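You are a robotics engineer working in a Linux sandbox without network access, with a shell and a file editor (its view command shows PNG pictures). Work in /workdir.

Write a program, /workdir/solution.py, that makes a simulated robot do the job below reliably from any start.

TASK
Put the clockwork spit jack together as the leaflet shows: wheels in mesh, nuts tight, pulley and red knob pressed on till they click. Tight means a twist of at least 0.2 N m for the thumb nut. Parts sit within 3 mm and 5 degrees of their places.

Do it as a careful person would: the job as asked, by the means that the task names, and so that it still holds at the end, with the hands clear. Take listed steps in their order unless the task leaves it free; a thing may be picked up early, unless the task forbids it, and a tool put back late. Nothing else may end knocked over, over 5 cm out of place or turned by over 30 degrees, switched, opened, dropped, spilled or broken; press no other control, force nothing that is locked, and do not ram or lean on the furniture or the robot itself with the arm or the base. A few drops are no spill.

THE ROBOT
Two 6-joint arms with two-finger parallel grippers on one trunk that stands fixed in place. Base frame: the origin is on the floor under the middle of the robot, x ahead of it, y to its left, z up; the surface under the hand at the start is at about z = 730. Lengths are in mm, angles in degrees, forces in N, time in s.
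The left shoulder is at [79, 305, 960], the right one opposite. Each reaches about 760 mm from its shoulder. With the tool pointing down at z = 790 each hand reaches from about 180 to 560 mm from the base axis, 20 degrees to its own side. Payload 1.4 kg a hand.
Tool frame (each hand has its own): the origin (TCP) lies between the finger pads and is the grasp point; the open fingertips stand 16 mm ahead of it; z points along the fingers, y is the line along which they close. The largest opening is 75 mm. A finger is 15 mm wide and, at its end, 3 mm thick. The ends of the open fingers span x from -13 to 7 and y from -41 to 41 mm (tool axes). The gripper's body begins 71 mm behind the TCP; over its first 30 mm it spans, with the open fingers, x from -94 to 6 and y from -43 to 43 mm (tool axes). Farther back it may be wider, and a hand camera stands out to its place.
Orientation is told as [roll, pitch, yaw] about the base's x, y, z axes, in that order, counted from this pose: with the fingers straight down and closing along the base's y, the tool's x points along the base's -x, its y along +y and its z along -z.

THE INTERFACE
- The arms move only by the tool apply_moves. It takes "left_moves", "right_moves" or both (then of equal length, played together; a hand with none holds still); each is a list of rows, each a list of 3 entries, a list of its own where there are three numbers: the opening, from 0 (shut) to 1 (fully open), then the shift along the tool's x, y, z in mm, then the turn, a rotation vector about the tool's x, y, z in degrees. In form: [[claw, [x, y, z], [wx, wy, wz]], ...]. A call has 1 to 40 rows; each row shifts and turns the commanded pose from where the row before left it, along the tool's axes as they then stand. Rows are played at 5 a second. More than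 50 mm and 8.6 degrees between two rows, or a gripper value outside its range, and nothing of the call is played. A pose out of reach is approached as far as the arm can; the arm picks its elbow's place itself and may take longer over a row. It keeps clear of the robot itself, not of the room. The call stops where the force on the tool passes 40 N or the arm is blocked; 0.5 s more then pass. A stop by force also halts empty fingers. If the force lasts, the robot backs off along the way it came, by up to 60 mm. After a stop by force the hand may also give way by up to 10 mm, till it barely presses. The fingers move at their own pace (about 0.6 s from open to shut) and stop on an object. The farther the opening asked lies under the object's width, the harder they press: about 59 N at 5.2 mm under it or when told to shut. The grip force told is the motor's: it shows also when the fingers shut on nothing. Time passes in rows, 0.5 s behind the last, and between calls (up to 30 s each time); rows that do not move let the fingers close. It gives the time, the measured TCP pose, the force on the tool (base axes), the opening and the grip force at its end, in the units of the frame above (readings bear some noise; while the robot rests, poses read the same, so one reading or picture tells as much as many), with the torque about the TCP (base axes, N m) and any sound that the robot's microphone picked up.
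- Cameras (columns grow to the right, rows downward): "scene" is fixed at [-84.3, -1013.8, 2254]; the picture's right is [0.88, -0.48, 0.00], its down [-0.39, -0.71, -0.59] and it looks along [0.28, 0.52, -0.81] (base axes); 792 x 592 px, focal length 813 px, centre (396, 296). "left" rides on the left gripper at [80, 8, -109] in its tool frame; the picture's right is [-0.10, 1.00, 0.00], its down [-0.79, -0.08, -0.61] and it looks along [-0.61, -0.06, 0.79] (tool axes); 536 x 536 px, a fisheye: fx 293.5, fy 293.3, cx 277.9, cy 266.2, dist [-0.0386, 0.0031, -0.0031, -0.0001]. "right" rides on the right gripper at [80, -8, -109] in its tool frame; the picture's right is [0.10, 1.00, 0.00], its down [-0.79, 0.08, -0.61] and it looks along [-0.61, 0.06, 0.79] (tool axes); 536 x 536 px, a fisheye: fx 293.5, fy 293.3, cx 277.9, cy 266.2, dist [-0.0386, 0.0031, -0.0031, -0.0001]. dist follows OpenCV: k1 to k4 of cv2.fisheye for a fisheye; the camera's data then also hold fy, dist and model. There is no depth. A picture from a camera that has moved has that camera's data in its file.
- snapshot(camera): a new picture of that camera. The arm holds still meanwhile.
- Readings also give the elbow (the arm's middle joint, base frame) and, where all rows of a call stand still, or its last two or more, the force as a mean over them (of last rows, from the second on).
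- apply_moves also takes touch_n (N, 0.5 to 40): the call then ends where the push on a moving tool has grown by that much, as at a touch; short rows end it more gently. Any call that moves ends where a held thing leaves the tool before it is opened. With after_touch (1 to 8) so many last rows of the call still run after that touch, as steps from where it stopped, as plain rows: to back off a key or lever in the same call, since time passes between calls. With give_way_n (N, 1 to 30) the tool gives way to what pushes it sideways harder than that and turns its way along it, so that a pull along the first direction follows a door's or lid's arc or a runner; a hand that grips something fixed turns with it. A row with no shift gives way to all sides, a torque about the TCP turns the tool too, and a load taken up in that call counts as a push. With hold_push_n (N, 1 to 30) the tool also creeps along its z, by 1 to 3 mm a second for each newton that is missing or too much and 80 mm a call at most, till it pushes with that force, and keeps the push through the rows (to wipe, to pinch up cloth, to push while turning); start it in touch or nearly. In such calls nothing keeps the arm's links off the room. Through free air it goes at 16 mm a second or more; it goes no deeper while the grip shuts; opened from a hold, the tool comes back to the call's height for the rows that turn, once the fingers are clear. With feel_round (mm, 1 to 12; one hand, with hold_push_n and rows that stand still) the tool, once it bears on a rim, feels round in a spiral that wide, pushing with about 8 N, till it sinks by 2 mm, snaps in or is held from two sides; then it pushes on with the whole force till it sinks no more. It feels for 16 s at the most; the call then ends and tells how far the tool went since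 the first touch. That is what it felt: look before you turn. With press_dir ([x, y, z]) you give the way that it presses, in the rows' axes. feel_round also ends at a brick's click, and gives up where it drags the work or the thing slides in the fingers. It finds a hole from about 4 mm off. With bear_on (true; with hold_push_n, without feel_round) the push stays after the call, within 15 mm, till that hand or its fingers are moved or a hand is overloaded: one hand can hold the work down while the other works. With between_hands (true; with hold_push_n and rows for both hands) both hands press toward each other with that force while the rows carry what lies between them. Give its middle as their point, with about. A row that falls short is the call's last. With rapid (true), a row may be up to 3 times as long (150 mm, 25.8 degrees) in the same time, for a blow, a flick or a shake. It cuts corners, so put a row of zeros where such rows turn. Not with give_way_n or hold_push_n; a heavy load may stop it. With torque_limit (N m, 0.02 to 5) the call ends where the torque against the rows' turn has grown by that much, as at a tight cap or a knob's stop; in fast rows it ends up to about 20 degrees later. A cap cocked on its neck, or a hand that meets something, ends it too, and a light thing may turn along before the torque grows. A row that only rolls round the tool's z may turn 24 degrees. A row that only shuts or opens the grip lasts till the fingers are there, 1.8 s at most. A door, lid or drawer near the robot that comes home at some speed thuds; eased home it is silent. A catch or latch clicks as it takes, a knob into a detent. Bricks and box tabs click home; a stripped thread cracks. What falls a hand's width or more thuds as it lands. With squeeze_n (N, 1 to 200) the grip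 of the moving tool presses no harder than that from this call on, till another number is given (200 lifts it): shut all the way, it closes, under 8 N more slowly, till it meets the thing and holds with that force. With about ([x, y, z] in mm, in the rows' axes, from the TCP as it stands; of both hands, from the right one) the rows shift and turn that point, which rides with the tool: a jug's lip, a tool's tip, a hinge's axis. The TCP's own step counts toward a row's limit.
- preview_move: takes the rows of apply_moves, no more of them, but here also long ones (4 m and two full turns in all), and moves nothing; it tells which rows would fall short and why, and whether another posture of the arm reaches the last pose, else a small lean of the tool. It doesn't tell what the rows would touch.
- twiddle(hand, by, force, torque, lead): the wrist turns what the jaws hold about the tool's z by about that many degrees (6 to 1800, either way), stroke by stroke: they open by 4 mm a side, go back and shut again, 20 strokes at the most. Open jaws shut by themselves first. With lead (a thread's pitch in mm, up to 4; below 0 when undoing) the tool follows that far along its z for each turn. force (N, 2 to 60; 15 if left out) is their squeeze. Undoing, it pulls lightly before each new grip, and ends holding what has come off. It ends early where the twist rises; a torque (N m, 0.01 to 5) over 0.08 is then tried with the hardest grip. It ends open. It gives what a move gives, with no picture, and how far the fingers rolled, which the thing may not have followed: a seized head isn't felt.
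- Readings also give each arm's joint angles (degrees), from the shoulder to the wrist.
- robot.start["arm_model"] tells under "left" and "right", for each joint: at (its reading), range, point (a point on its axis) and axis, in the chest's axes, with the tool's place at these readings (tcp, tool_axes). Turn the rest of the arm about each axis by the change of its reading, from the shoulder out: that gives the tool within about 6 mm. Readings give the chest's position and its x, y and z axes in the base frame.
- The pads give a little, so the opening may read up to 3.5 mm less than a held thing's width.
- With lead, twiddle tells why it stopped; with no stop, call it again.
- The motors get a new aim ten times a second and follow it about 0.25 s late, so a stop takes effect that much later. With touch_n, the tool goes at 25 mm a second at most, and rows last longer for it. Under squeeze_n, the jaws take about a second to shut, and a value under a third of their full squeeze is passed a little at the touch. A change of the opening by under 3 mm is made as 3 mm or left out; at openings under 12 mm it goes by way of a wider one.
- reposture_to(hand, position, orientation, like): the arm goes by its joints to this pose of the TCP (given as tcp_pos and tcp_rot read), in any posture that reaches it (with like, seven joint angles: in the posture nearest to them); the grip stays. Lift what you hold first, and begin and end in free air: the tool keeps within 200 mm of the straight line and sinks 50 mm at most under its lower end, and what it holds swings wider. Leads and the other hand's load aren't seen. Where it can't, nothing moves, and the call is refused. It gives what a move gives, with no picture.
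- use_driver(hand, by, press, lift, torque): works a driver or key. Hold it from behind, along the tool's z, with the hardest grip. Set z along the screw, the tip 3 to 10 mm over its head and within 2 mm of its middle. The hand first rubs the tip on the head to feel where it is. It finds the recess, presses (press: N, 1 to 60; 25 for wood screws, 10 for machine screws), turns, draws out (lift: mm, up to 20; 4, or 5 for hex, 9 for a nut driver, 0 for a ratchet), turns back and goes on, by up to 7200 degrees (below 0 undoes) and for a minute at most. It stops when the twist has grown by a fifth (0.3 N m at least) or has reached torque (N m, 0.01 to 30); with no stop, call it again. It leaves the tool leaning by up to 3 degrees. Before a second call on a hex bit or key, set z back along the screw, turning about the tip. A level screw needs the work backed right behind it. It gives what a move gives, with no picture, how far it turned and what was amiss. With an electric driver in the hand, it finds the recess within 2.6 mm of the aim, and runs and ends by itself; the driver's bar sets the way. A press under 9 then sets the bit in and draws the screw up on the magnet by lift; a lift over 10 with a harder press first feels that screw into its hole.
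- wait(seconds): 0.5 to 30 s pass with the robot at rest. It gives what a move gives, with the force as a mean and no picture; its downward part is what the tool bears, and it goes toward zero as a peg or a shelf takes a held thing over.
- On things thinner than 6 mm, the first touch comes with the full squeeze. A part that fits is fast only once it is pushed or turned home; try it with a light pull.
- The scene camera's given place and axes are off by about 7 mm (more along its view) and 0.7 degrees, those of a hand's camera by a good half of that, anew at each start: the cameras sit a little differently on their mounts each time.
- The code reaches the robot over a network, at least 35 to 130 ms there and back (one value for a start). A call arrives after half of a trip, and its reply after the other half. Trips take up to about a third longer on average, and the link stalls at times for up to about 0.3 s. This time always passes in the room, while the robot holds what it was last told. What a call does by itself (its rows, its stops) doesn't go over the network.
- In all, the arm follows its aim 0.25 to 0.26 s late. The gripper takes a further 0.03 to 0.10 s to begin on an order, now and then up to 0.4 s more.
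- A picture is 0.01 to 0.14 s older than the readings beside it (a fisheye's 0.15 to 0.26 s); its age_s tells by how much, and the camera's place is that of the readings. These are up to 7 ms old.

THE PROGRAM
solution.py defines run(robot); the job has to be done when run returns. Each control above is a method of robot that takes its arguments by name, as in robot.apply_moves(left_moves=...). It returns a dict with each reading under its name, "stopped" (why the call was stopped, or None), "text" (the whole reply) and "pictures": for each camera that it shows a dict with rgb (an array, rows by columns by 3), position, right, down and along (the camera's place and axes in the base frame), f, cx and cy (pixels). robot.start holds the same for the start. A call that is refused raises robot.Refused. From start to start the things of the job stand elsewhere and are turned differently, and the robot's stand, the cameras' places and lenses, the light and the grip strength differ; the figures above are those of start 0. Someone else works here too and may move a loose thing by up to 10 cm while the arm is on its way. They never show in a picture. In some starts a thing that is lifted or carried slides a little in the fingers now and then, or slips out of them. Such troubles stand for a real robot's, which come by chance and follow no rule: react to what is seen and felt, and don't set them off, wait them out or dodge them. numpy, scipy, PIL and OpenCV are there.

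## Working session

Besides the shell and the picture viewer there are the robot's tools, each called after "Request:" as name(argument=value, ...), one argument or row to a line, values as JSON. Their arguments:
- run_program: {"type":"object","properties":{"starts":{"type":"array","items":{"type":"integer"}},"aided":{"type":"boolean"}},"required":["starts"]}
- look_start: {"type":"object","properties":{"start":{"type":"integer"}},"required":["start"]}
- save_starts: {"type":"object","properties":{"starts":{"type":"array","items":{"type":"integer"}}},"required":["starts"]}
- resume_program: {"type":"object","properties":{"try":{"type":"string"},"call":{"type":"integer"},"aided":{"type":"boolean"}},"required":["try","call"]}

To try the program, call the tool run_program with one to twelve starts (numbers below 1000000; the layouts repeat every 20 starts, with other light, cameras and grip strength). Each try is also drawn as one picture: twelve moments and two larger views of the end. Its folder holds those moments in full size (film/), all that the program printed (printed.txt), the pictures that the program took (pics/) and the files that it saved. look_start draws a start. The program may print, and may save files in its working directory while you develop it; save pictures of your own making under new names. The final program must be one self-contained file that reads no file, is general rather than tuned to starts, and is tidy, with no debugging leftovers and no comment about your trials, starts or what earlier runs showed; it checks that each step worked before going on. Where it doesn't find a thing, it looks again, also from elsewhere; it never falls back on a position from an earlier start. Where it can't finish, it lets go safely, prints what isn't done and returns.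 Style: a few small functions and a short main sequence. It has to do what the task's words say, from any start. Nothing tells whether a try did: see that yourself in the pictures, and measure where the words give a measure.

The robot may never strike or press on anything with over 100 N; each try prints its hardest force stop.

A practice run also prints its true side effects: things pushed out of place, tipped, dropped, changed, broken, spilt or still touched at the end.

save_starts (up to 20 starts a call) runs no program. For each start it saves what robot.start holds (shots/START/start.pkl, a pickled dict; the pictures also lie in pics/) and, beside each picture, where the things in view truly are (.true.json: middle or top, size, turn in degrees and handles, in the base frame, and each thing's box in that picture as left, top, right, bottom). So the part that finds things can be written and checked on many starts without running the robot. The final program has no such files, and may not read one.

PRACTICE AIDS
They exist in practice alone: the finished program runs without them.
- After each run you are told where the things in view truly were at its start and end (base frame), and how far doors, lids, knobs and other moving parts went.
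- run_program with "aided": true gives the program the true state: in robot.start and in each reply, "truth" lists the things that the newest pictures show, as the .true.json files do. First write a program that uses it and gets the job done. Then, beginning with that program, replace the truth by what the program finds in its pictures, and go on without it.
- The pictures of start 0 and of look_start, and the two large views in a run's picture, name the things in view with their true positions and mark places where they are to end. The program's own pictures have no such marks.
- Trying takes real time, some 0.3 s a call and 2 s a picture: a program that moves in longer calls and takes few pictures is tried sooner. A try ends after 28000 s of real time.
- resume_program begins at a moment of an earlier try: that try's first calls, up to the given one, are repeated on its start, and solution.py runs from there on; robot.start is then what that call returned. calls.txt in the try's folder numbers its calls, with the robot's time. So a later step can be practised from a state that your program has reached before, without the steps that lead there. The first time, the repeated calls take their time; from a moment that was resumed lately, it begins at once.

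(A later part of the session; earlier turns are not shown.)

```bash
cd /workdir; cat src/05_head.py src/10_geometry.py src/40_arm.py
```

```text
from collections import namedtuple
from contextlib import suppress
from functools import cache, cached_property, lru_cache
from itertools import product

import cv2
import numpy as np
from numpy.lib.stride_tricks import sliding_window_view
from scipy.spatial.transform import Rotation

LENS_CIRCLE = 300
BRASS, STEEL, BLACK, BLUE, COPPER, BRONZE, BEECH, RED, MAT, WOOD, FINGER, PEG = range(12)
# ---------------------------------------------------------------- geometry

UP = np.array([0.0, 0.0, 1.0])


def unit(v):
    return v / np.maximum(np.linalg.norm(v, axis=-1, keepdims=True), 1e-12)


def turn(axis, degrees=1.0):
    """Rotation matrix for the rotation vector axis * degrees."""
    return cv2.Rodrigues(np.radians(np.asarray(axis, float) * degrees))[0]


def turn_of(R):
    """Rotation vector of a matrix, in degrees."""
    return Rotation.from_matrix(R[:3, :3]).as_rotvec(degrees=True)


def pose(p=(0, 0, 0), R=None):
    T = np.eye(4)
    T[:3, 3] = p
    if R is not None:
        T[:3, :3] = R
    return T


def inverse(T):
    return pose(-T[:3, :3].T @ T[:3, 3], T[:3, :3].T)


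def carry(T, points):
    return np.asarray(points, float) @ T[:3, :3].T + T[:3, 3]


def nudged(T, step, about=None):
    """T shifted by step[:3] (mm) and turned by step[3:] (degrees) about a point, all in outer axes."""
    about = T[:3, 3] if about is None else about
    R = turn(step[3:])
    return pose(about + step[:3] + R @ (T[:3, 3] - about), R @ T[:3, :3])


def gap(A, B):
    """The step that takes pose B to pose A."""
    return np.r_[A[:3, 3] - B[:3, 3], turn_of(A[:3, :3] @ B[:3, :3].T)]


def swing(a, b):
    """The least rotation that takes direction a to direction b."""
    axis = np.cross(a, b)
    angle = np.degrees(np.arctan2(np.linalg.norm(axis), a @ b))
    return turn(unit(axis if np.linalg.norm(axis) > 1e-9 else np.cross(a, [0.6, 0.8, 0.0])), angle)


def angle_between(a, b):
    return np.degrees(np.arccos(np.clip(unit(a) @ unit(b), -1, 1)))


def heading(v):
    return np.degrees(np.arctan2(v[1], v[0]))


def wrap(angle, period=360.0):
    return (angle + period / 2) % period - period / 2


def spin(axis, degrees, vectors):
    """Each vector turned about one unit axis by its own angle."""
    angle, vectors = np.radians(degrees)[..., None], np.asarray(vectors, float)
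    along = (vectors @ axis)[..., None] * axis
    return along + (vectors - along) * np.cos(angle) + np.cross(axis, vectors) * np.sin(angle)


def spun(axis, a, b):
    """The angles about a unit axis that take the vectors a toward the vectors b."""
    return np.degrees(np.arctan2(np.cross(a, b) @ axis, (a * b).sum(-1) - (a @ axis) * (b @ axis)))


def raised(T, height):
    return pose([0, 0, height]) @ T


def level(T, height):
    return pose([*T[:2, 3], height], turn(UP, heading(T[:3, 0])))


def upright(T, within):
    return angle_between(T[:3, 2], UP) < within


def lever(offset):
    """Takes a step about one point to the same step about a point that lies off it by offset."""
    A = np.eye(6)
    A[:3, 3:] = np.radians(np.cross(np.eye(3), offset)).T
    return A


def carry_all(poses, points):
    return points @ poses[:, :3, :3].transpose(0, 2, 1) + poses[:, None, :3, 3]
# ---------------------------------------------------------------- the arms

JOINTS = [0, 1, 3, 4, 5, 6]
FRICTION = np.array([0.35, 0.95, 0.45, 0.45, 0.4, 0.45])    # degrees that a joint trails its command
PLAY = np.array([0.2, 0.05, 0.0, 0.0, 0.06, 0.03])          # degrees that a link trails its motor
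SAG = np.array([0.0, 0.055, 0.06, 0.35, 0.45, 0.0])         # degrees that a joint gives to each N m
STIFFNESS = np.radians([80, 80, 80, 10, 10, 10])            # N m for each degree that a joint is off its command
STRETCH = 16    # degrees that the elbow stays bent
TRUNK = nudged(np.eye(4), np.array([0, 0, 0, 0, -0.66, 0]), 960 * UP)    # the trunk leans back a little, which no reading tells


class Stuck(Exception):
    """A step that cannot be done as things stand."""


class Arm:
    """One arm, steered by true poses: fault holds its joint offsets and its camera's place on the mount."""

    def __init__(self, robot, side):
        self.robot, self.side = robot, side
        model, chest = robot.start["arm_model"][side], robot.start["chest position"]
        self.zero, self.limits = np.array(model["at"])[JOINTS], np.array(model["range"])[JOINTS]
        self.pivots, self.axes = carry(TRUNK, np.add(model["point"], chest))[JOINTS], unit(model["axis"] @ TRUNK[:3, :3].T)[JOINTS]
        self.tip = TRUNK @ pose(np.add(model["tcp"], chest), Rotation.from_matrix(np.transpose(model["tool_axes"])).as_matrix())
        self.base = self.pivots[0]
        self.fault, self.slack, self.q, self.claw = np.zeros(12), np.zeros(6), self.zero, 1.0
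        self.thing, self.held, self.push = None, None, 0.0    # what the hand holds, its pose in the tool's axes, and a push on it
        self.clicked, self.wish, self.shunned = False, None, []    # wish is the tool's pose that a step is after; those that failed are shunned
        self.note(robot.start)
        self.slack, self.lead, self.bias, self.aim = np.zeros(6), np.zeros(6), np.zeros(6), self.q
        self.picture = robot.start["pictures"][side]
        self.lens = inverse(self.chain(self.q)[0]) @ TRUNK @ View(self.picture).told

    @property
    def joints(self):
        return self.q + self.slack

    @property
    def part(self):
        """The pose of what the hand holds."""
        return self.tool() @ self.held

    @property
    def load(self):
        return self.thing and (self.thing.shape, self.held)

    def chain(self, q):
        """The tool's pose at these joint angles, with each joint's axis and a point on it."""
        R, shift, axes, pivots = np.eye(3), np.zeros(3), np.zeros((6, 3)), np.zeros((6, 3))
        for i, angle in enumerate(np.radians(q - self.zero)):
            axes[i], pivots[i] = R @ self.axes[i], R @ self.pivots[i] + shift
            R = R @ cv2.Rodrigues(self.axes[i] * angle)[0]
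            shift = pivots[i] - R @ self.pivots[i]
        return pose(shift, R) @ self.tip, axes, pivots

    def rates(self, q, point=None):
        """The tool's pose, and how a point riding with it shifts and turns for a degree of each joint."""
        T, axes, pivots = self.chain(q)
        return T, np.vstack([np.radians(np.cross(axes, (T[:3, 3] if point is None else point) - pivots)).T, axes.T])

    def bend(self, q, fault):
        """How much farther the joints truly stand than they read."""
        T, axes, pivots = self.chain(q)
        middles = np.vstack([pivots[:1], (pivots[1:-1] + pivots[2:]) / 2, [carry(T, [-40, 0, -90])]])
        weights = np.triu(np.tile([0, 1.4, 1.0, 0.45, 0.4, 0.7], (6, 1))) * 9.81e-3
        arms = weights @ middles - weights.sum(1)[:, None] * pivots
        return fault[:6] + SAG * (axes[:, 1] * arms[:, 0] - axes[:, 0] * arms[:, 1])

    def tool(self, q=None, fault=None):
        q = self.joints if q is None else q
        return self.chain(q + self.bend(q, self.fault if fault is None else fault))[0]

    def mount(self, fault=None):
        return nudged(self.lens, (self.fault if fault is None else fault)[6:])

    def joints_for(self, poses):
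        """The joint angles at which the chain ends in each of the poses."""
        (e1, n, _, _, e5, e6), (p1, p2, p3, p4, p5, p6) = self.axes, self.pivots
        wrist, M = p6 + e6 * ((p5 - p6) @ e6), poses @ inverse(self.tip)
        goal = M[:, :3, :3] @ wrist + M[:, :3, 3]
        yaw = spun(e1, wrist - p1, goal - p1)
        goal, ahead, aside = (spin(e1, -yaw, v) for v in (goal - p1, M[:, :3, :3] @ e6, M[:, :3, :3] @ e5))
        pitch = spun(n, e5, np.cross(n, ahead) * np.sign(np.cross(n, e6) @ e5))
        lean = spun(e5, e6, spin(n, -pitch, ahead))
        roll = spun(e6, e5, spin(e5, -lean, spin(n, -pitch, aside)))
        upper, fore, span = (v - (v @ n)[..., None] * n for v in (p3 - p2, p4 - p3, goal + p1 - p2 - spin(n, pitch, wrist - p4)))
        cosine = ((span ** 2).sum(1) - upper @ upper - fore @ fore) / (2 * np.linalg.norm(upper) * np.linalg.norm(fore))
        elbow = np.degrees(np.arccos(np.clip(cosine, -1, 1))) * np.sign(spun(n, upper, fore)) - spun(n, upper, fore)
        shoulder = spun(n, upper + spin(n, elbow, fore), span)
        return wrap(self.zero + np.c_[yaw, shoulder, elbow, pitch - shoulder - elbow, lean, roll])

    def ease(self, poses):
        """By how many degrees the joints keep off their limits at each of these true poses."""
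        q = self.joints_for(poses) - self.fault[:6] - SAG * [0, 5, 3, 1, 0, 0]
        return np.minimum(q - self.limits[:, 0] - [0, 0, STRETCH, 0, 0, 0], self.limits[:, 1] - q).min(1)

    def solve(self, T):
        """The readings at which the tool truly stands at T."""
        if self.ease(T[None])[0] < 0:
            raise Stuck("a pose is out of reach")
        q = self.joints_for(T[None])[0]
        here, J = self.rates(q)
        q = q + np.linalg.solve(J.T @ J + 0.01 * np.eye(6), J.T @ gap(T, here))
        return q - self.bend(q, self.fault)

    def note(self, reply):
        """Takes in the readings of a reply."""
        self.clicked |= "snap" in reply["text"] or "click" in reply["text"]
        read = TRUNK @ pose(reply[self.side + "_tcp_pos"],
                            Rotation.from_euler("xyz", reply[self.side + "_tcp_rot"], degrees=True).as_matrix() @ FINGERS_DOWN)
        rough = np.array(reply[self.side + "_joint angles"])[JOINTS]
        here, J = self.rates(rough)
        self.shift_to(rough + np.linalg.solve(J.T @ J + np.eye(6), J.T @ gap(read, here)))
        self.width = reply[self.side + "_gripper_width"]
        self.force, self.torque = (np.array(reply[self.side + name]) for name in ("_wrist_force", "_torque"))

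    def shift_to(self, q):
        self.slack = np.clip(self.slack - (q - self.q), -PLAY, PLAY)
        self.q = q

    def play(self, aims, claw=None, **options):
        """Commands these joint angles one after the other; gives why the arm stopped, if it did."""
        self.claw = self.claw if claw is None else claw
        rows, last = [], self.chain(self.aim)[0]
        for T in (self.chain(q)[0] for q in aims):
            step = gap(T, last)
            count = int(max(np.linalg.norm(step[:3]) / 48, np.linalg.norm(step[3:]) / 8.2)) + 1
            for _ in range(count):
                rows.append([self.claw, *((step.reshape(2, 3) / count) @ last[:3, :3]).tolist()])
                last = nudged(last, step / count)
        for first in range(0, len(rows), 40):
            reply = self.robot.apply_moves(**{self.side + "_moves": rows[first:first + 40]}, **options)
            self.note(reply)
            if reply["stopped"]:
                break
        self.aim = self.q if reply["stopped"] else aims[-1]
        if self.thing and self.width < 1.2:
            raise Stuck(f"the {self.thing.kind.name} has slipped out of the fingers")
        return reply["stopped"]

    def effort(self, q):
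        """How far the command has to lie beyond the joints for the hand to bear its load and push it down."""
        if not self.thing:
            return 0
        T, axes, pivots = self.chain(q)
        middle, foot = carry(T @ self.held, [self.thing.shape.middle, np.zeros(3)])
        return np.cross(axes, self.thing.kind.weight * (middle - pivots) - self.push * (foot - pivots))[:, 2] / 1000 / STIFFNESS

    def follow(self, path, claw=None, free=False, **options):
        """Leads the links along a path of joint angles, each command ahead by the joint's friction; in free air it learns from the miss."""
        here, lead, aims = self.joints, self.lead, []
        for q in path:
            way = np.clip((q - here) / 0.08, -1, 1)
            lead = lead * (1 - np.abs(way)) + way * (FRICTION + PLAY)
            aims.append(q + lead + self.bias + self.effort(q))
            here = q
        self.lead, stopped = lead, self.play(aims, claw, **options)
        if free and not stopped:
            self.bias = np.clip(self.bias + 0.4 * (here - self.joints), -3, 3)
        return stopped

    def line(self, T, step=30.0, start=None, about=np.zeros(3)):
        """Joint angles along the way to T on which a point of the tool goes straight."""
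        here, T = (X @ pose(about) for X in (self.tool() if start is None else start, T))
        way = gap(T, here)
        count = int(max(np.linalg.norm(way[:3]), 5 * np.linalg.norm(way[3:])) / step) + 1
        return [self.solve(nudged(here, way * k / count) @ pose(-about)) for k in range(1, count + 1)]

    def move(self, T, step=30.0, claw=None, **options):
        return self.follow(self.line(T, step), claw, **options)

    def settle(self, T, within=0.5, about=np.zeros(3), tries=4):
        """Repeats the command till a point of the tool rests near its place; gives what is still missing."""
        for k in range(tries + 1):
            miss = carry(T, about) - carry(self.tool(), about)
            if k == tries or np.linalg.norm(miss * [1, 1, 0.5]) < within:
                return miss
            self.follow([self.solve(T)] * 2, free=True)

    def relax(self):
        """Stops pushing on whatever the hand touches."""
        self.push, self.lead = 0.0, np.zeros(6)
        self.follow([self.joints])

    def grip(self, opening, **options):
        """Sets the fingers' opening (mm) with the arm at rest."""
        self.play([self.aim], float(np.clip(opening / 75, 0, 1)), **options)

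    def look(self):
        return self.own(View(self.robot.snapshot(camera=self.side)["pictures"][self.side]), self.joints, self.width)

    def imagine(self, T):
        """The view from a pose of the tool, to tell what it would show."""
        view = self.own(View(self.picture), self.joints, 75)
        view.T = T @ self.mount()
        return view

    def own(self, view, q, width):
        """Places a view that this arm took at the given readings."""
        view.arm, view.q, view.width, view.T = self, q, width, self.tool(q) @ self.mount()
        view.masks = [(shape, inverse(self.mount())) for shape in (PALM, fingers(round(width), 0.7))]
        return view
```

```bash
cd /workdir; cat v/g1.txt; echo; cat v/g2.txt; cat ghost.py; cat src/60_bench.py
```

```text
0 MISS [] pul0:78 thu0:70 thu0:62 thu0:52 rat48:63 red0:48 LOW [(46, 'pillar'), (47, 'ratchet')] GHOST [(40, 'fly', -224, -554, 12)]

10 MISS [] pul0:77 thu0:53 thu0:64 rat40:73 thu33:36 red0:52 LOW [(22, 'red knob'), (42, 'thumb nut')] GHOST [(19, 'pillar', -228, -440, -2)]
11 MISS [] thu0:69 rat0:102 pul0:76 thu0:60 thu0:63 red0:41 LOW [(46, 'pawl'), (62, 'red knob')] GHOST [(22, 'fly', -224, 494, 7)]
12 MISS [] pul0:78 thu0:66 thu0:57 thu30:56 rat0:79 red0:42 LOW [(51, 'pawl'), (55, 'ratchet')] GHOST [(23, 'bell', -234, -436, 5)]
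13 MISS [] pul0:78 thu0:63 thu29:53 thu30:58 rat0:36 red0:46 LOW [(45, 'ratchet'), (46, 'red knob')] GHOST [(29, 'fly', -212, -550, 12)]
"""stock-taking on the stored surveys: flip margins, weakest true merits and strongest ghosts"""
from dev import *
import dev
for n in map(int,sys.argv[1:]):
    log=[]; dev.say=lambda *a:log.append(a); dev.snap=lambda *a:None
    B,V,th=bench_of(n); take_stock(B,V,guesses_from(B,V,0.58),LIKELY)
    found=[a for a in log if a[0]=='found']; flips=[]
    for t in B.loose:
        if t.kind in DISCS:
            m=turned_over(t.kind,t.T,best_views(V,t.middle)); flips.append(f'{t.kind.name[:3]}{round(angle_between(t.T[:3,2],UP))}:{-round(m)}')
    miss=[k.name for k in B.missing]; old=Bench.missing; gh=[]
    Bench.missing=property(lambda s:[k for k in dict.fromkeys(x.kind for x in SEATS) if k is not bridge])
    for r,k,p in sorted(guesses_from(B,V,0.4),key=lambda g:-g[0])[:10]:
        m,T=examine(B,k,p,V)
        if T is not None: gh.append((round(m),k.name,*np.round(carry(inverse(B.mat.T)@T,k.shape.middle)).astype(int).tolist()))
    Bench.missing=old
    print(n,'MISS',miss,' '.join(flips),'LOW',sorted((a[2],a[1]) for a in found)[:2],'GHOST',sorted(gh)[::-1][:1],flush=True)
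# ---------------------------------------------------------------- what stands where, and ways round it

STRIDE = np.array([0.22, 0.22, 0.2, 0.16, 0.14, 0.13])    # rows for each degree of a joint
SAFE_HEIGHT = 822    # over any loose part
GAPS = np.array([14, 10, 7])    # by how much the fingers may open wider than a part


class Thing:
    def __init__(self, shape, T, kind=None):
        self.shape, self.T, self.kind, self.seat, self.sure = shape, T, kind, None, False

    @property
    def middle(self):
        return carry(self.T, self.shape.middle)

    @property
    def body(self):
        return self.shape, self.T


class Relief:
    """The height of whatever stands on each square millimetre of the table, also as if all things were fatter."""
    FAT, LOW, SIZE = np.array([0, 1, 2, 3, 5, 8, 12, 20], np.float32), np.array([150, -800]), np.array([750, 1600])

    def __init__(self, things):
        top = np.full(self.SIZE, TABLE_TOP, np.float32)
        for thing in things:
            points = carry(thing.T, thing.shape.skin(1.0 if thing.shape.radius < 200 else 2.0))
            np.maximum.at(top.reshape(-1), self.cells(points), points[:, 2])
        top, self.tops = cv2.morphologyEx(top, cv2.MORPH_CLOSE, np.ones((5, 5))), []
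        for grown in range(int(self.FAT[-1]) + 1):
            self.tops += [top.reshape(-1)] * (grown in self.FAT)
            top = cv2.dilate(top, cv2.getStructuringElement(cv2.MORPH_RECT if grown % 5 in (1, 3) else cv2.MORPH_CROSS, (3, 3)))

    def cells(self, points):
        i, j = (np.clip(points[..., k] - (self.LOW[k] - 0.5), 0, self.SIZE[k] - 1).astype(np.int32) for k in (0, 1))
        return i * self.SIZE[1] + j

    def room(self, poses, points):
        """How far the points keep off everything, at each of the poses."""
        rooms = []
        for part in np.array_split(poses.astype(np.float32), len(poses) // 200 + 1):
            placed = carry_all(part, points.astype(np.float32))
            cells = self.cells(placed)
            rooms.append(np.max([np.minimum((placed[..., 2] - top[cells]).min(1), fat) for top, fat in zip(self.tops, self.FAT)], 0))
        return np.concatenate(rooms)

    def hand_room(self, poses, opening, load=None):
        """The same for a hand with its load, which is a shape and its pose in the tool's axes."""
        tips, rest = hand_points(round(opening))
        if load:
            tips = np.vstack([tips, carry(load[1], load[0].skin(4.0))])
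        return np.minimum(self.room(poses, tips), self.room(poses, rest) - 5)

    def opening_at(self, tool, width):
        """How wide to open the fingers round a part so as to leave them most room."""
        return max(np.minimum(width + GAPS, 75), key=lambda opening: self.hand_room(tool[None], opening)[0] + opening / 8)

    def rise(self, shape, T):
        """How far a thing at this pose has to go up to hang clear of everything."""
        points = carry(T, shape.skin(2.0))
        return max(20, (self.tops[2][self.cells(points)] - points[:, 2]).max() + 8)


@cache
def hand_points(opening):
    """Close-set points on the fingers' ends, and wide-set ones on the rest of the hand."""
    backs = [np.linspace([-26, side * (opening / 2 + 4), -12.6], [-92, side * (opening / 2 + 12), -62], 10) for side in (1, -1)]
    fine, coarse = fingers(opening).skin(3.5), np.vstack([fingers(opening).skin(9.0), WRIST.skin(16.0), *backs])
    return fine[fine[:, 2] > -14], coarse[(coarse[:, 2] < -14) & (coarse[:, 2] > -200)]


def eased(arm, T):
    """T, or where the arm can't reach it the nearest pose drawn in and leaning outward."""
    outward = unit((T[:3, 3] - arm.base) * [1, 1, 0])
    tries = np.array([nudged(T, np.r_[-k * outward, np.cross(outward, UP) * k / 2]) for k in range(0, 80, 4)])
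    return tries[np.argmax(arm.ease(tries) > 1)]


class Bench:
    """The robot's picture of the table."""

    def __init__(self, robot):
        self.arms = [Arm(robot, "left"), Arm(robot, "right")]
        self.mat, self.frame = Thing(MAT_SHAPE, pose([490, 0, MAT_TOP])), Thing(FRAME, None, frame)
        self.things, self.lost, self.known = [Thing(UNSEEN, pose())], {}, (None, None)

    @property
    def seated(self):
        return [thing for thing in self.things if thing.seat]

    @property
    def loose(self):
        return [thing for thing in self.things if not thing.seat and thing is not self.frame]

    @property
    def missing(self):
        """The kinds of which not all parts have been found."""
        needed, found = [seat.kind for seat in SEATS], [thing.kind for thing in self.things]
        return [kind for kind in dict.fromkeys(needed) if found.count(kind) < needed.count(kind)]

    def bodies_near(self, point, without=None, reach=110):
        return [t.body for t in self.things if t is not without and np.linalg.norm(t.middle - point) < reach + t.shape.radius]

    def floors(self, point):
        """The heights of what a part may rest on there."""
        outside = (np.abs(carry(inverse(self.mat.T), point)[:2]) - MAT_SHAPE.corners.max(0)[:2]).max()
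        return [MAT_TOP] * int(outside < 20) + [TABLE_TOP] * int(outside > -30)

    def jack(self, without=None):
        """The frame and what sits on it, as one shape."""
        return Shape(*[thing.shape.placed(inverse(self.frame.T) @ thing.T) for thing in [self.frame, *self.seated] if thing is not without])

    def move_jack(self, T):
        shift = T @ inverse(self.frame.T)
        for thing in [self.frame, *self.seated]:
            thing.T = shift @ thing.T

    def relief(self, without=None):
        things = [self.mat, Thing(LEAFLET, self.mat.T), Thing(PLATFORM, pose())] + [t for t in self.things if t is not without]
        mark = b"".join(t.T.tobytes() for t in things)
        if self.known[0] != mark:
            self.known = mark, Relief(things)
        return self.known[1]

    def route(self, arm, goal, opening):
        """A free path of joint angles to the goal: straight if it is near, else over the top."""
        relief, here = self.relief(), arm.tool()
        need = min(14, *relief.hand_room(np.array([here, goal]), opening, arm.load) - 1.0)
        outline = np.vstack([fingers(75).corners, *([carry(arm.held, arm.thing.shape.corners)] if arm.thing else [])])
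        safe = SAFE_HEIGHT * (np.linalg.norm((goal - here)[:2, 3]) > 50)
        perch, best = pose(arm.base + [330, 0, 40], leaning(0, 25)), (min(need, 2), None)
        for between, height in product(([], [perch]), (safe, 840, 870, 900, 930, 970)):
            try:
                over = [eased(arm, raised(T, max(0, height - carry(T, outline)[:, 2].min()))) for T in (here, goal)]
                stops = [arm.joints, *arm.line(over[0], start=here)][:1 if over[0][2, 3] < here[2, 3] + 1 else None]
                stops += [arm.solve(T) for T in between + over[1:]] + (arm.line(goal, start=over[1]) if over[1][2, 3] > goal[2, 3] + 1 else [])
            except Stuck:
                continue
            path = [q for a, b in zip(stops, stops[1:]) for q in np.linspace(a, b, int(np.abs(b - a) @ STRIDE) + 2)[1:]]
            poses = np.array([arm.tool(q) for a, b in zip(stops[:1] + path, path) for q in ((2 * a + b) / 3, (a + 2 * b) / 3, b)])
            room = relief.hand_room(poses, opening, arm.load).min()
            if room >= need:
                return path
            best = max(best, (room, path), key=lambda pair: pair[0])
        if best[1] is None:
            raise Stuck("there is no free way for the hand")
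        return best[1]

    def travel(self, arm, goal, opening=None):
        for _ in range(3):
            path = self.route(arm, goal, max(arm.width, opening or 0))
            arm.follow(path + path[-1:], None if opening is None else opening / 75, free=True)
            if np.linalg.norm(gap(arm.tool(), goal) * [1, 1, 1, 3, 3, 3]) < 25:
                return
        raise Stuck("the arm doesn't get to its place")

    def park(self, arm):
        """Takes a hand out of the other's way, if it isn't there."""
        side = np.sign(arm.base[1])
        goal = pose([300, side * 470, 930], leaning(side * 20, 10))
        if np.linalg.norm(gap(arm.tool(), goal)) > 30:
            self.travel(arm, goal)

    def go(self, arm, goal, opening=None):
        """Takes a hand to the goal through free air."""
        self.park(self.arms[arm is self.arms[0]])
        self.travel(arm, goal, opening)

    def look_at(self, arm, target, offset, roll=0):
        """A list with a picture of the target, taken as near as can be to the place that lies off it by offset; empty if there is none."""
        inward, poses, costs = unit((arm.base - target) * [1, 1, 0]), [], []
        for pull, rise, twist, aside in product(range(0, 161, 40), (0, 40, 80), range(-120, 121, 30), (5, 20, 35)):
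            eye = target + offset + pull * inward + rise * UP
            R = leaning(heading(-inward) + twist, 0)
            R = swing(R @ turn([0, 1, 0], aside - 36)[:, 2], unit(target - eye)) @ R
            poses.append(pose(eye - R @ arm.lens[:3, 3], R))
            costs.append(pull + 1.5 * rise + abs(aside - 20) + abs(twist - roll) / 3)
        poses, ease = np.array(poses), arm.ease(np.array(poses))
        order = [k for k in np.argsort(costs + 400 / np.maximum(ease, 1)) if ease[k] > 6][:60]
        for T in poses[order][self.relief().hand_room(poses[order], 75) > 11][:5] if order else []:
            with suppress(Stuck):
                self.go(arm, T, opening=75)
                return [arm.look()]
        return []
```

```bash
cd /workdir; cat src/70_handle.py src/75_seat.py
```

```text
# ---------------------------------------------------------------- picking up and putting down

IN_HAND = np.array([2.0, 0.5, 1.0, 0.7, 1.5, 1.0])    # doubts on a held part's pose, in the tool's axes
SLID = np.array([3.0, 0.5, 3.0, 0.7, 6.0, 1.0])


def between_pads(held, grasp):
    """A part's pose in the tool's axes once the pads have squared it."""
    held = pose(R=swing(held[:3, :3] @ grasp.T[:3, 1], np.array([0, 1.0, 0]))) @ held
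    return pose([0, -carry(held, grasp.T[:3, 3])[1], 0]) @ held


def in_hand(arm, view):
    """Measures how a part lies in the fingers, where it may have slid."""
    kind, tool, expected = arm.thing.kind, arm.tool(), arm.part
    clue = Evidence(view, carry(expected, kind.shape.middle), (), cell_for(kind))
    slides = np.array(list(product(range(-6, 7, 2), range(-8, 13, 2), range(-18, 19, 6))))
    poses = np.array([tool @ pose([x, 0, z], turn([0, 1, 0], tilt)) @ arm.held for x, z, tilt in slides])
    slid = poses[np.argmax(clue.support(kind, poses)[:, SHIFT, SHIFT] * (1 - np.linalg.norm(slides / [60, 100, 150], axis=1)))]
    tried = []
    for guess, spread, usual in (expected, IN_HAND, 1.8), (slid, SLID, 1):
        T, share, _ = fit(kind.shape, guess, [view], trust_about(guess, tool, spread))
        tried.append((usual * (share * clue.support(kind, T[None])[0, SHIFT, SHIFT] + 15), T))
    say('in hand', *[(round(m / u - 15), gap(inverse(tool) @ T, arm.held)) for (m, T), u in zip(tried, (1.8, 1))], 'SLID' * int(tried[1][0] > tried[0][0]))
    T = max(tried, key=lambda pair: pair[0])[1]
    snap(view, carry(T, kind.shape.middle), kind.shape.radius + 20, [(kind.shape, T)], 'hand')
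    arm.held = inverse(tool) @ T


def approach(bench, arm, thing, grasp):
    """Brings the open hand over a part and makes sure of its pose."""
    tool = arm.wish = thing.T @ grasp.T
    rise = max(25, carry(thing.T, thing.shape.corners)[:, 2].max() + 8 - carry(tool, fingers(0).corners)[:, 2].min())
    bench.go(arm, eased(arm, raised(tool, rise)), bench.relief().opening_at(tool, grasp.width))
    view = arm.look()
    merit, T = confirm(bench, thing, [view])
    say('approach', thing.kind.name, arm.side, round(merit), T is not None and gap(T, thing.T), grasp.width, grasp.T[:3, 3], grasp.T[:3, 2])
    snap(view, thing.middle, thing.shape.radius + 25, [(thing.shape, thing.T if T is None else T)], f'pick {merit:.0f}')
    if merit < LIKELY or thing.kind.apart(T, thing.T)[0] > 6:
        thing.sure = False
        raise Stuck(f"the {thing.kind.name} isn't where it was")
    thing.T = T


def pick(bench, arm, thing, grasp):
    """Takes a part up till it hangs clear."""
    approach(bench, arm, thing, grasp)
    tool, thing.sure = thing.T @ grasp.T, False
    arm.move(raised(tool, 14), 8)
    arm.settle(raised(tool, 12), 1.5)
    arm.move(tool, 4)
    miss = arm.settle(tool, 1.5, tries=3)
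    say('at', miss, arm.bias)
    arm.grip(0, squeeze_n=60)
    if abs(arm.width + 1.5 - grasp.width) > 3.5:
        raise Stuck(f"the fingers missed the {thing.kind.name}")
    bench.things.remove(thing)
    arm.thing, arm.held, arm.clicked = thing, between_pads(inverse(arm.tool()) @ thing.T, grasp), False
    arm.move(eased(arm, raised(tool, bench.relief().rise(*thing.body))), 6)
    in_hand(arm, arm.look())


def steer(arm, goal, offset, step=3.0):
    """Moves a held part toward an offset from a pose; gives the offset that it gets to."""
    arm.move(pose(offset) @ goal @ inverse(arm.held), step)
    return (arm.part - goal)[:3, 3]


def withdraw(bench, arm, rise):
    """Opens the fingers, draws them out from under whatever overhangs them, and lifts the hand."""
    arm.grip(bench.relief().opening_at(arm.tool(), arm.width + 1.5))
    if arm.tool()[2, 2] > -0.8 and bench.relief().hand_room(arm.tool()[None], arm.width)[0] < -3:
        arm.move(eased(arm, raised(arm.tool() @ pose([0, 0, -30]), 2)), 6)
    arm.move(eased(arm, raised(arm.tool(), rise)), 6)


def let_go(bench, arm, T):
    """Eases off and leaves a part, which is taken to be at this pose."""
    thing, arm.thing = arm.thing, None
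    arm.relax()
    thing.T = T
    bench.things.append(thing)
    withdraw(bench, arm, max(25, carry(T, thing.shape.corners)[:, 2].max() + 6 - carry(arm.tool(), fingers(0).corners)[:, 2].min()))


def put_down(bench, arm, end):
    """Sets a held part down on the table or the mat."""
    bench.go(arm, raised(end, 20) @ inverse(arm.held))
    in_hand(arm, arm.look())
    end = arm.thing.kind.nearest(end, arm.part)
    steer(arm, end, 8 * UP, 5)
    at = steer(arm, end, -3 * UP, 2)
    if at[2] < -1.5 or arm.force[2] < 1:
        at = steer(arm, end, [*at[:2], at[2] - 4], 2)
    say('down', gap(arm.part, end), arm.force)
    arm.thing.sure = upright(end, 2)
    let_go(bench, arm, pose([*at[:2], 0]) @ end)


def fetch(bench, choose, goal):
    """Takes up a part, if need be by way of other places, so that it can be put at the goal; gives the arm that holds it."""
    for _ in range(5):
        thing = choose()
        if not thing.sure:
            inspect(bench, thing)
        arm, grasp, stops = plan(bench, thing, goal)
        pick(bench, arm, thing, grasp)
        stop, end = next_stop(bench, arm, stops)
        if stop is goal:
            return arm
        put_down(bench, arm, end)
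    raise Stuck(f"the {thing.kind.name} doesn't come to lie right")


def recover(bench):
    """After a mishap: leaves both hands empty and in free air, and makes sure of the frame."""
    for arm in bench.arms:
        thing, arm.push = arm.thing, 0.0
        arm.shunned, arm.wish = arm.shunned + [arm.wish] * (arm.wish is not None), None
        if thing and arm.width > 1.2:
            with suppress(Stuck):
                arm.move(eased(arm, raised(arm.tool(), bench.relief().rise(thing.shape, arm.part))), 6)
                thing.T = arm.part
                put_down(bench, arm, next_stop(bench, arm, list(rests(thing, free_spots(bench, None, max(55, round(thing.shape.radius))), True)))[1])
        if arm.thing is bench.frame:
            thing.T = level(arm.part, MAT_TOP)
            bench.things.append(thing)
        elif arm.thing:
            bench.lost[thing.kind] = arm.tool()[:3, 3]
        if thing:
            thing.sure, arm.thing = False, None
        if arm.claw == 0 or bench.relief().hand_room(arm.tool()[None], arm.width)[0] < 3:
            withdraw(bench, arm, 40)
    if not bench.frame.sure:
        find_jack(bench)
# ---------------------------------------------------------------- putting parts on their pegs

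HOME = 2.7     # a part that comes this near to its height is down
TIGHT = 0.42   # the twist on a nut to go for, with the wrist's friction


def seat_pose(frame_pose, seat, yaw=0.0):
    return frame_pose @ pose([*seat.at, seat.height], turn(UP, yaw))


def seat_stop(bench, seat):
    poses = np.concatenate([seat_pose(bench.frame.T, seat, yaw) @ seat.kind.twins for yaw in seat.yaws])
    return Stop(poses, 0.0, bench.relief().rise(seat.kind.shape, poses[0]), True)


def jack_in(bench, view, without=None):
    """The frame's pose as one view shows it; a part to do without counts only as being in the way."""
    jack, blockers = bench.jack(without), [without.body] if without else []
    trust = trust_about(bench.frame.T, view.T, [1.5, 1.5, 1.5, 0.3, 0.3, 0.3])
    spread = np.linalg.inv(trust) + np.diag(np.square([5, 5, 0, 0, 0, 3]))
    T, share, _ = fit(jack, bench.frame.T, [view], np.linalg.inv(spread), (6, 4, 3, 2, 1.5, 1, 1, 0.7, 0.7), blockers)
    say('jack', round(share, 2), gap(T, bench.frame.T))
    snap(view, bench.frame.middle, 130, [(jack, T), *blockers], f'jack {share:.2f}')
    if share < 0.32:
        bench.frame.sure = False
        raise Stuck("the frame isn't where it was")
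    return T


def follow_jack(bench, view, without=None):
    """Takes over where a view shows the jack to stand, but not how high or aslant; gives the pose as seen."""
    seen = jack_in(bench, view, without)
    bench.move_jack(nudged(bench.frame.T, gap(seen, bench.frame.T) * [1, 1, 0, 0, 0, 1]))
    return seen


def height_over(bench, thing, views):
    """How much higher a part on the jack sits than it should, the share of its edges that the views show there, and its pose."""
    for view in views:
        view.T = bench.frame.T @ inverse(jack_in(bench, view, thing)) @ view.T
    bodies, spread = bench.bodies_near(thing.middle, thing), np.array([0.7, 0.7, 1.5, 0.7, 0.7, 3])
    fits = [fit(thing.shape, raised(thing.T, height), views, spread, (2, 1.5, 1, 0.7), bodies) for height in range(0, 13, 3)]
    T, share, _ = max(fits, key=lambda found: found[1] - (found[0] - thing.T)[2, 3] / 300)
    say('height', thing.kind.name, len(views), [(round(f[1], 2), (f[0] - thing.T)[2, 3].round(1)) for f in fits], gap(T, thing.T))
    snap(views[0], thing.middle, thing.shape.radius + 25, [(thing.shape, T)], f'seated {share:.2f}')
    return carry(T - thing.T, thing.shape.corners)[:, 2].max(), share, T


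def check_seat(bench, thing, view):
    """Makes sure that a part sits where it is taken to, looking again where the view leaves doubt."""
    height, share, T = height_over(bench, thing, [view])
    if height > HOME - 0.5 or share < 0.3:
        height, share, T = height_over(bench, thing, look_round(bench, thing.middle, 170))
    if share < 0.2:
        bench.things.remove(thing)
        bench.lost[thing.kind] = thing.middle
        raise Stuck(f"the {thing.kind.name} isn't on its peg")
    if height > HOME:
        thing.T, thing.sure, thing.seat = T, True, thing.seat if thing.kind is nut else None
        raise Stuck(f"the {thing.kind.name} sits too high")


def hover(bench, arm, seat):
    """Hangs a held part over its peg and measures both; gives the pose that it is to end in."""
    stop, goal = next_stop(bench, arm, [seat_stop(bench, seat)])
    place = inverse(bench.frame.T) @ goal
    bench.go(arm, raised(goal, stop.rise) @ inverse(arm.held))
    view = arm.look()
    in_hand(arm, view)
    arm.thing.T = arm.part
    return seat.kind.nearest(follow_jack(bench, view, arm.thing) @ place, arm.part)


def tap_in(arm, seat, goal):
    """Taps a part on its peg's tip, each time at the likeliest place, till it slips over it; gives its offset from the goal then."""
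    tip, errors = raised(goal, seat.lead), np.stack(np.meshgrid(*[np.arange(-6, 6.1, 0.5)] * 3, indexing="ij"), -1)
    along = errors @ unit(tip[:3, 3] - (arm.tool() @ arm.mount())[:3, 3])    # a camera errs most along its line of sight
    odds = (1 + ((errors ** 2).sum(-1) - along ** 2) / 6 + along ** 2 / 24) ** -3.5
    aside = 0.0
    for _ in range(round(20 / seat.catch ** 2) + 8):
        rim = (odds * errors[..., 2]).sum() / odds.sum()
        wish = errors[:, :, 0, :2].reshape(-1, 2)[cv2.GaussianBlur(odds.sum(2), (0, 0), 2).argmax()] + aside
        steer(arm, tip, [*wish, rim + 4])
        arm.settle(pose([*wish, rim + 3]) @ tip @ inverse(arm.held), 1.0, arm.held[:3, 3], 2)
        at = steer(arm, tip, [*wish, rim - 5], 2)
        if at[2] < rim - 1.5:
            at = steer(arm, tip, [*at[:2], rim - 9], 2)
        caught, below = 0.9 * np.exp(-((errors - at)[..., :2] ** 2).sum(-1) ** 2 / seat.catch ** 4) + 0.003, errors[..., 2] - at[2]
        inside = odds * caught * (1 + (np.minimum(below, 7) - seat.sink) ** 2 / 3) ** -3
        odds = odds * (1 - caught) * (1 + below ** 2 / 3) ** -3
        say('tap', wish, round(rim, 1), at, arm.force, (inside.sum() / odds.sum()).round(2))
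        if inside.sum() > 4 * odds.sum():
            return at + seat.lead * UP
        aside = 2.5 * (inside.sum() > 0.5 * odds.sum() and not aside)    # where it may be in, a tap beside the hole tells the tip's height
        odds += inside
    raise Stuck(f"the {seat.kind.name} doesn't find its peg")


def slide_home(arm, goal, at):
    """Lowers a part along its peg; where it catches, a toothed one is turned to and fro and any other shifted."""
    toothed = arm.thing.kind in (large_wheel, small_wheel, fly)
    for k in range(13):
        twist = (-1) ** k * 8 * ((k + 1) // 2 % 3) if toothed else 0
        aside, turned = turn(UP, 135 * k)[:2, 0] * min(2 * k, 4) * (not toothed), goal @ pose(R=turn(UP, twist))
        for height in np.r_[np.arange(at[2] - (12 if k == 0 else 5), 6, -12), -4 if k == 0 else -2]:
            at = steer(arm, turned, [*0.7 * at[:2] + aside, height])
            say('slide', twist, aside, round(height), at, gap(arm.part, goal)[3:], arm.force)
            if at[2] > height + 4:
                break
        if at[2] < HOME and (k > 2 or arm.thing.kind is not bridge):
            return
    raise Stuck(f"the {arm.thing.kind.name} doesn't go home")


def press_home(arm, goal, at):
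    """Presses a part on, harder and harder, till it clicks."""
    for arm.push in range(6, 31, 3):
        at = steer(arm, goal, at - UP)
        say('press', arm.push, at, arm.force)
        if arm.clicked:
            return
    raise Stuck(f"the {arm.thing.kind.name} doesn't click")


def mount(bench, arm, seat):
    """Puts the part in a hand on its seat; a nut only on top of its thread."""
    thing, goal = arm.thing, hover(bench, arm, seat)
    at = tap_in(arm, seat, goal)
    if seat.kind in (pulley, knob):
        press_home(arm, goal, at)
    elif seat.kind is not nut:
        slide_home(arm, goal, at)
    say('end', gap(arm.part, goal))
    yaw = heading((inverse(bench.frame.T) @ arm.part)[:3, 0]) if len(seat.yaws) > 1 else seat.yaws[0]
    let_go(bench, arm, raised(seat_pose(bench.frame.T, seat, yaw), (seat.lead - seat.sink) * (seat.kind is nut)))
    thing.seat = seat
    check_seat(bench, thing, arm.look())


def sweep(bench, arm, thing):
    """The longest run of free tool poses that grip a nut and go clockwise round it, 8 degrees apart."""
    grip, turns = pose([0, 0, 9.5], FINGERS_DOWN) @ pose([0, 0, -9.5]), np.arange(0, 720, 8)
    poses = np.array([thing.T @ pose(R=turn(UP, -angle)) @ grip for angle in turns])
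    free = (arm.ease(poses) > 5) & (bench.relief(without=thing).hand_room(poses, 36) > 1.0)
    ends = np.flatnonzero(np.diff(np.r_[0, free, 0])).reshape(-1, 2)
    first, last = ends[np.diff(ends).argmax()] if len(ends) else (0, 0)
    return poses[first:min(last, first + 30)]


def twist_on(arm, thing):
    """The torque about a nut's axis that the hand bears."""
    return arm.torque[2] + np.cross(arm.tool()[:3, 3] - thing.T[:3, 3], arm.force)[2] / 1000


def regrip(arm, poses, squeeze):
    """Turns the open hand back through the poses and shuts it at the first."""
    here = np.argmin([np.linalg.norm(arm.solve(T) - arm.joints) for T in poses])
    arm.follow([arm.solve(T) for T in poses[here::-1]], free=True)
    arm.settle(poses[0], 1.5, tries=2)
    arm.grip(0, squeeze_n=squeeze)
    if abs(arm.width - 24.5) > 3.5:
        raise Stuck("the fingers missed the nut")


def ease_off(arm):
    arm.relax()
    arm.grip(35)


def tighten(arm, thing, poses):
    """Turns a nut on by small steps, feeling the twist; tells whether it is tight."""
    regrip(arm, poses, 60)
    twists = []
    for angle in range(4, min(8 * len(poses), 81), 4):
        arm.follow([arm.solve(nudged(poses[0], np.r_[0, 0, 0, -angle * UP], thing.T[:3, 3]))])
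        twists.append(twist_on(arm, thing))
        if twists[-1] > TIGHT:
            break
    say('tighten', np.round(twists, 2).tolist())
    ease_off(arm)
    return min(twists[-2:]) > 0.75 * TIGHT


def screw_down(bench, thing):
    """Spins a nut down its thread, stroke by stroke, and tightens it."""
    arm = max(bench.arms, key=lambda arm: len(sweep(bench, arm, thing)) - np.linalg.norm(arm.tool()[:3, 3] - thing.middle) / 100)
    if len(poses := sweep(bench, arm, thing)) < 6:
        raise Stuck("there is no room to turn a nut")
    bench.go(arm, raised(poses[len(poses) // 2], 30), 35)
    follow_jack(bench, arm.look())
    poses, turned = sweep(bench, arm, thing), 0
    arm.settle(raised(poses[len(poses) // 2], 15), 1.5)
    arm.move(poses[len(poses) // 2], 4)
    while turned < 12 * 360:
        regrip(arm, poses, 25)
        stopped = arm.follow([arm.solve(raised(T, -1.5 - k / 45)) for k, T in enumerate(poses)], torque_limit=0.15)
        stroke = 8 * np.argmin([np.linalg.norm(arm.solve(T) - arm.joints) for T in poses]) + 8
        say('stroke', turned, stroke, stopped, (arm.tool() - poses[0])[:3, 3], arm.force, twist_on(arm, thing).round(2))
        ease_off(arm)
        turned += stroke
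        thing.T = raised(thing.T, -min(stroke / 360, thing.T[2, 3] - seat_pose(bench.frame.T, thing.seat)[2, 3]))
        poses = sweep(bench, arm, thing)
        if (stopped or turned > 7 * 360) and tighten(arm, thing, poses):
            thing.T = seat_pose(bench.frame.T, thing.seat)
            arm.move(raised(arm.tool(), 30), 6)
            return check_seat(bench, thing, arm.look())
    raise Stuck("a nut doesn't come tight")
```

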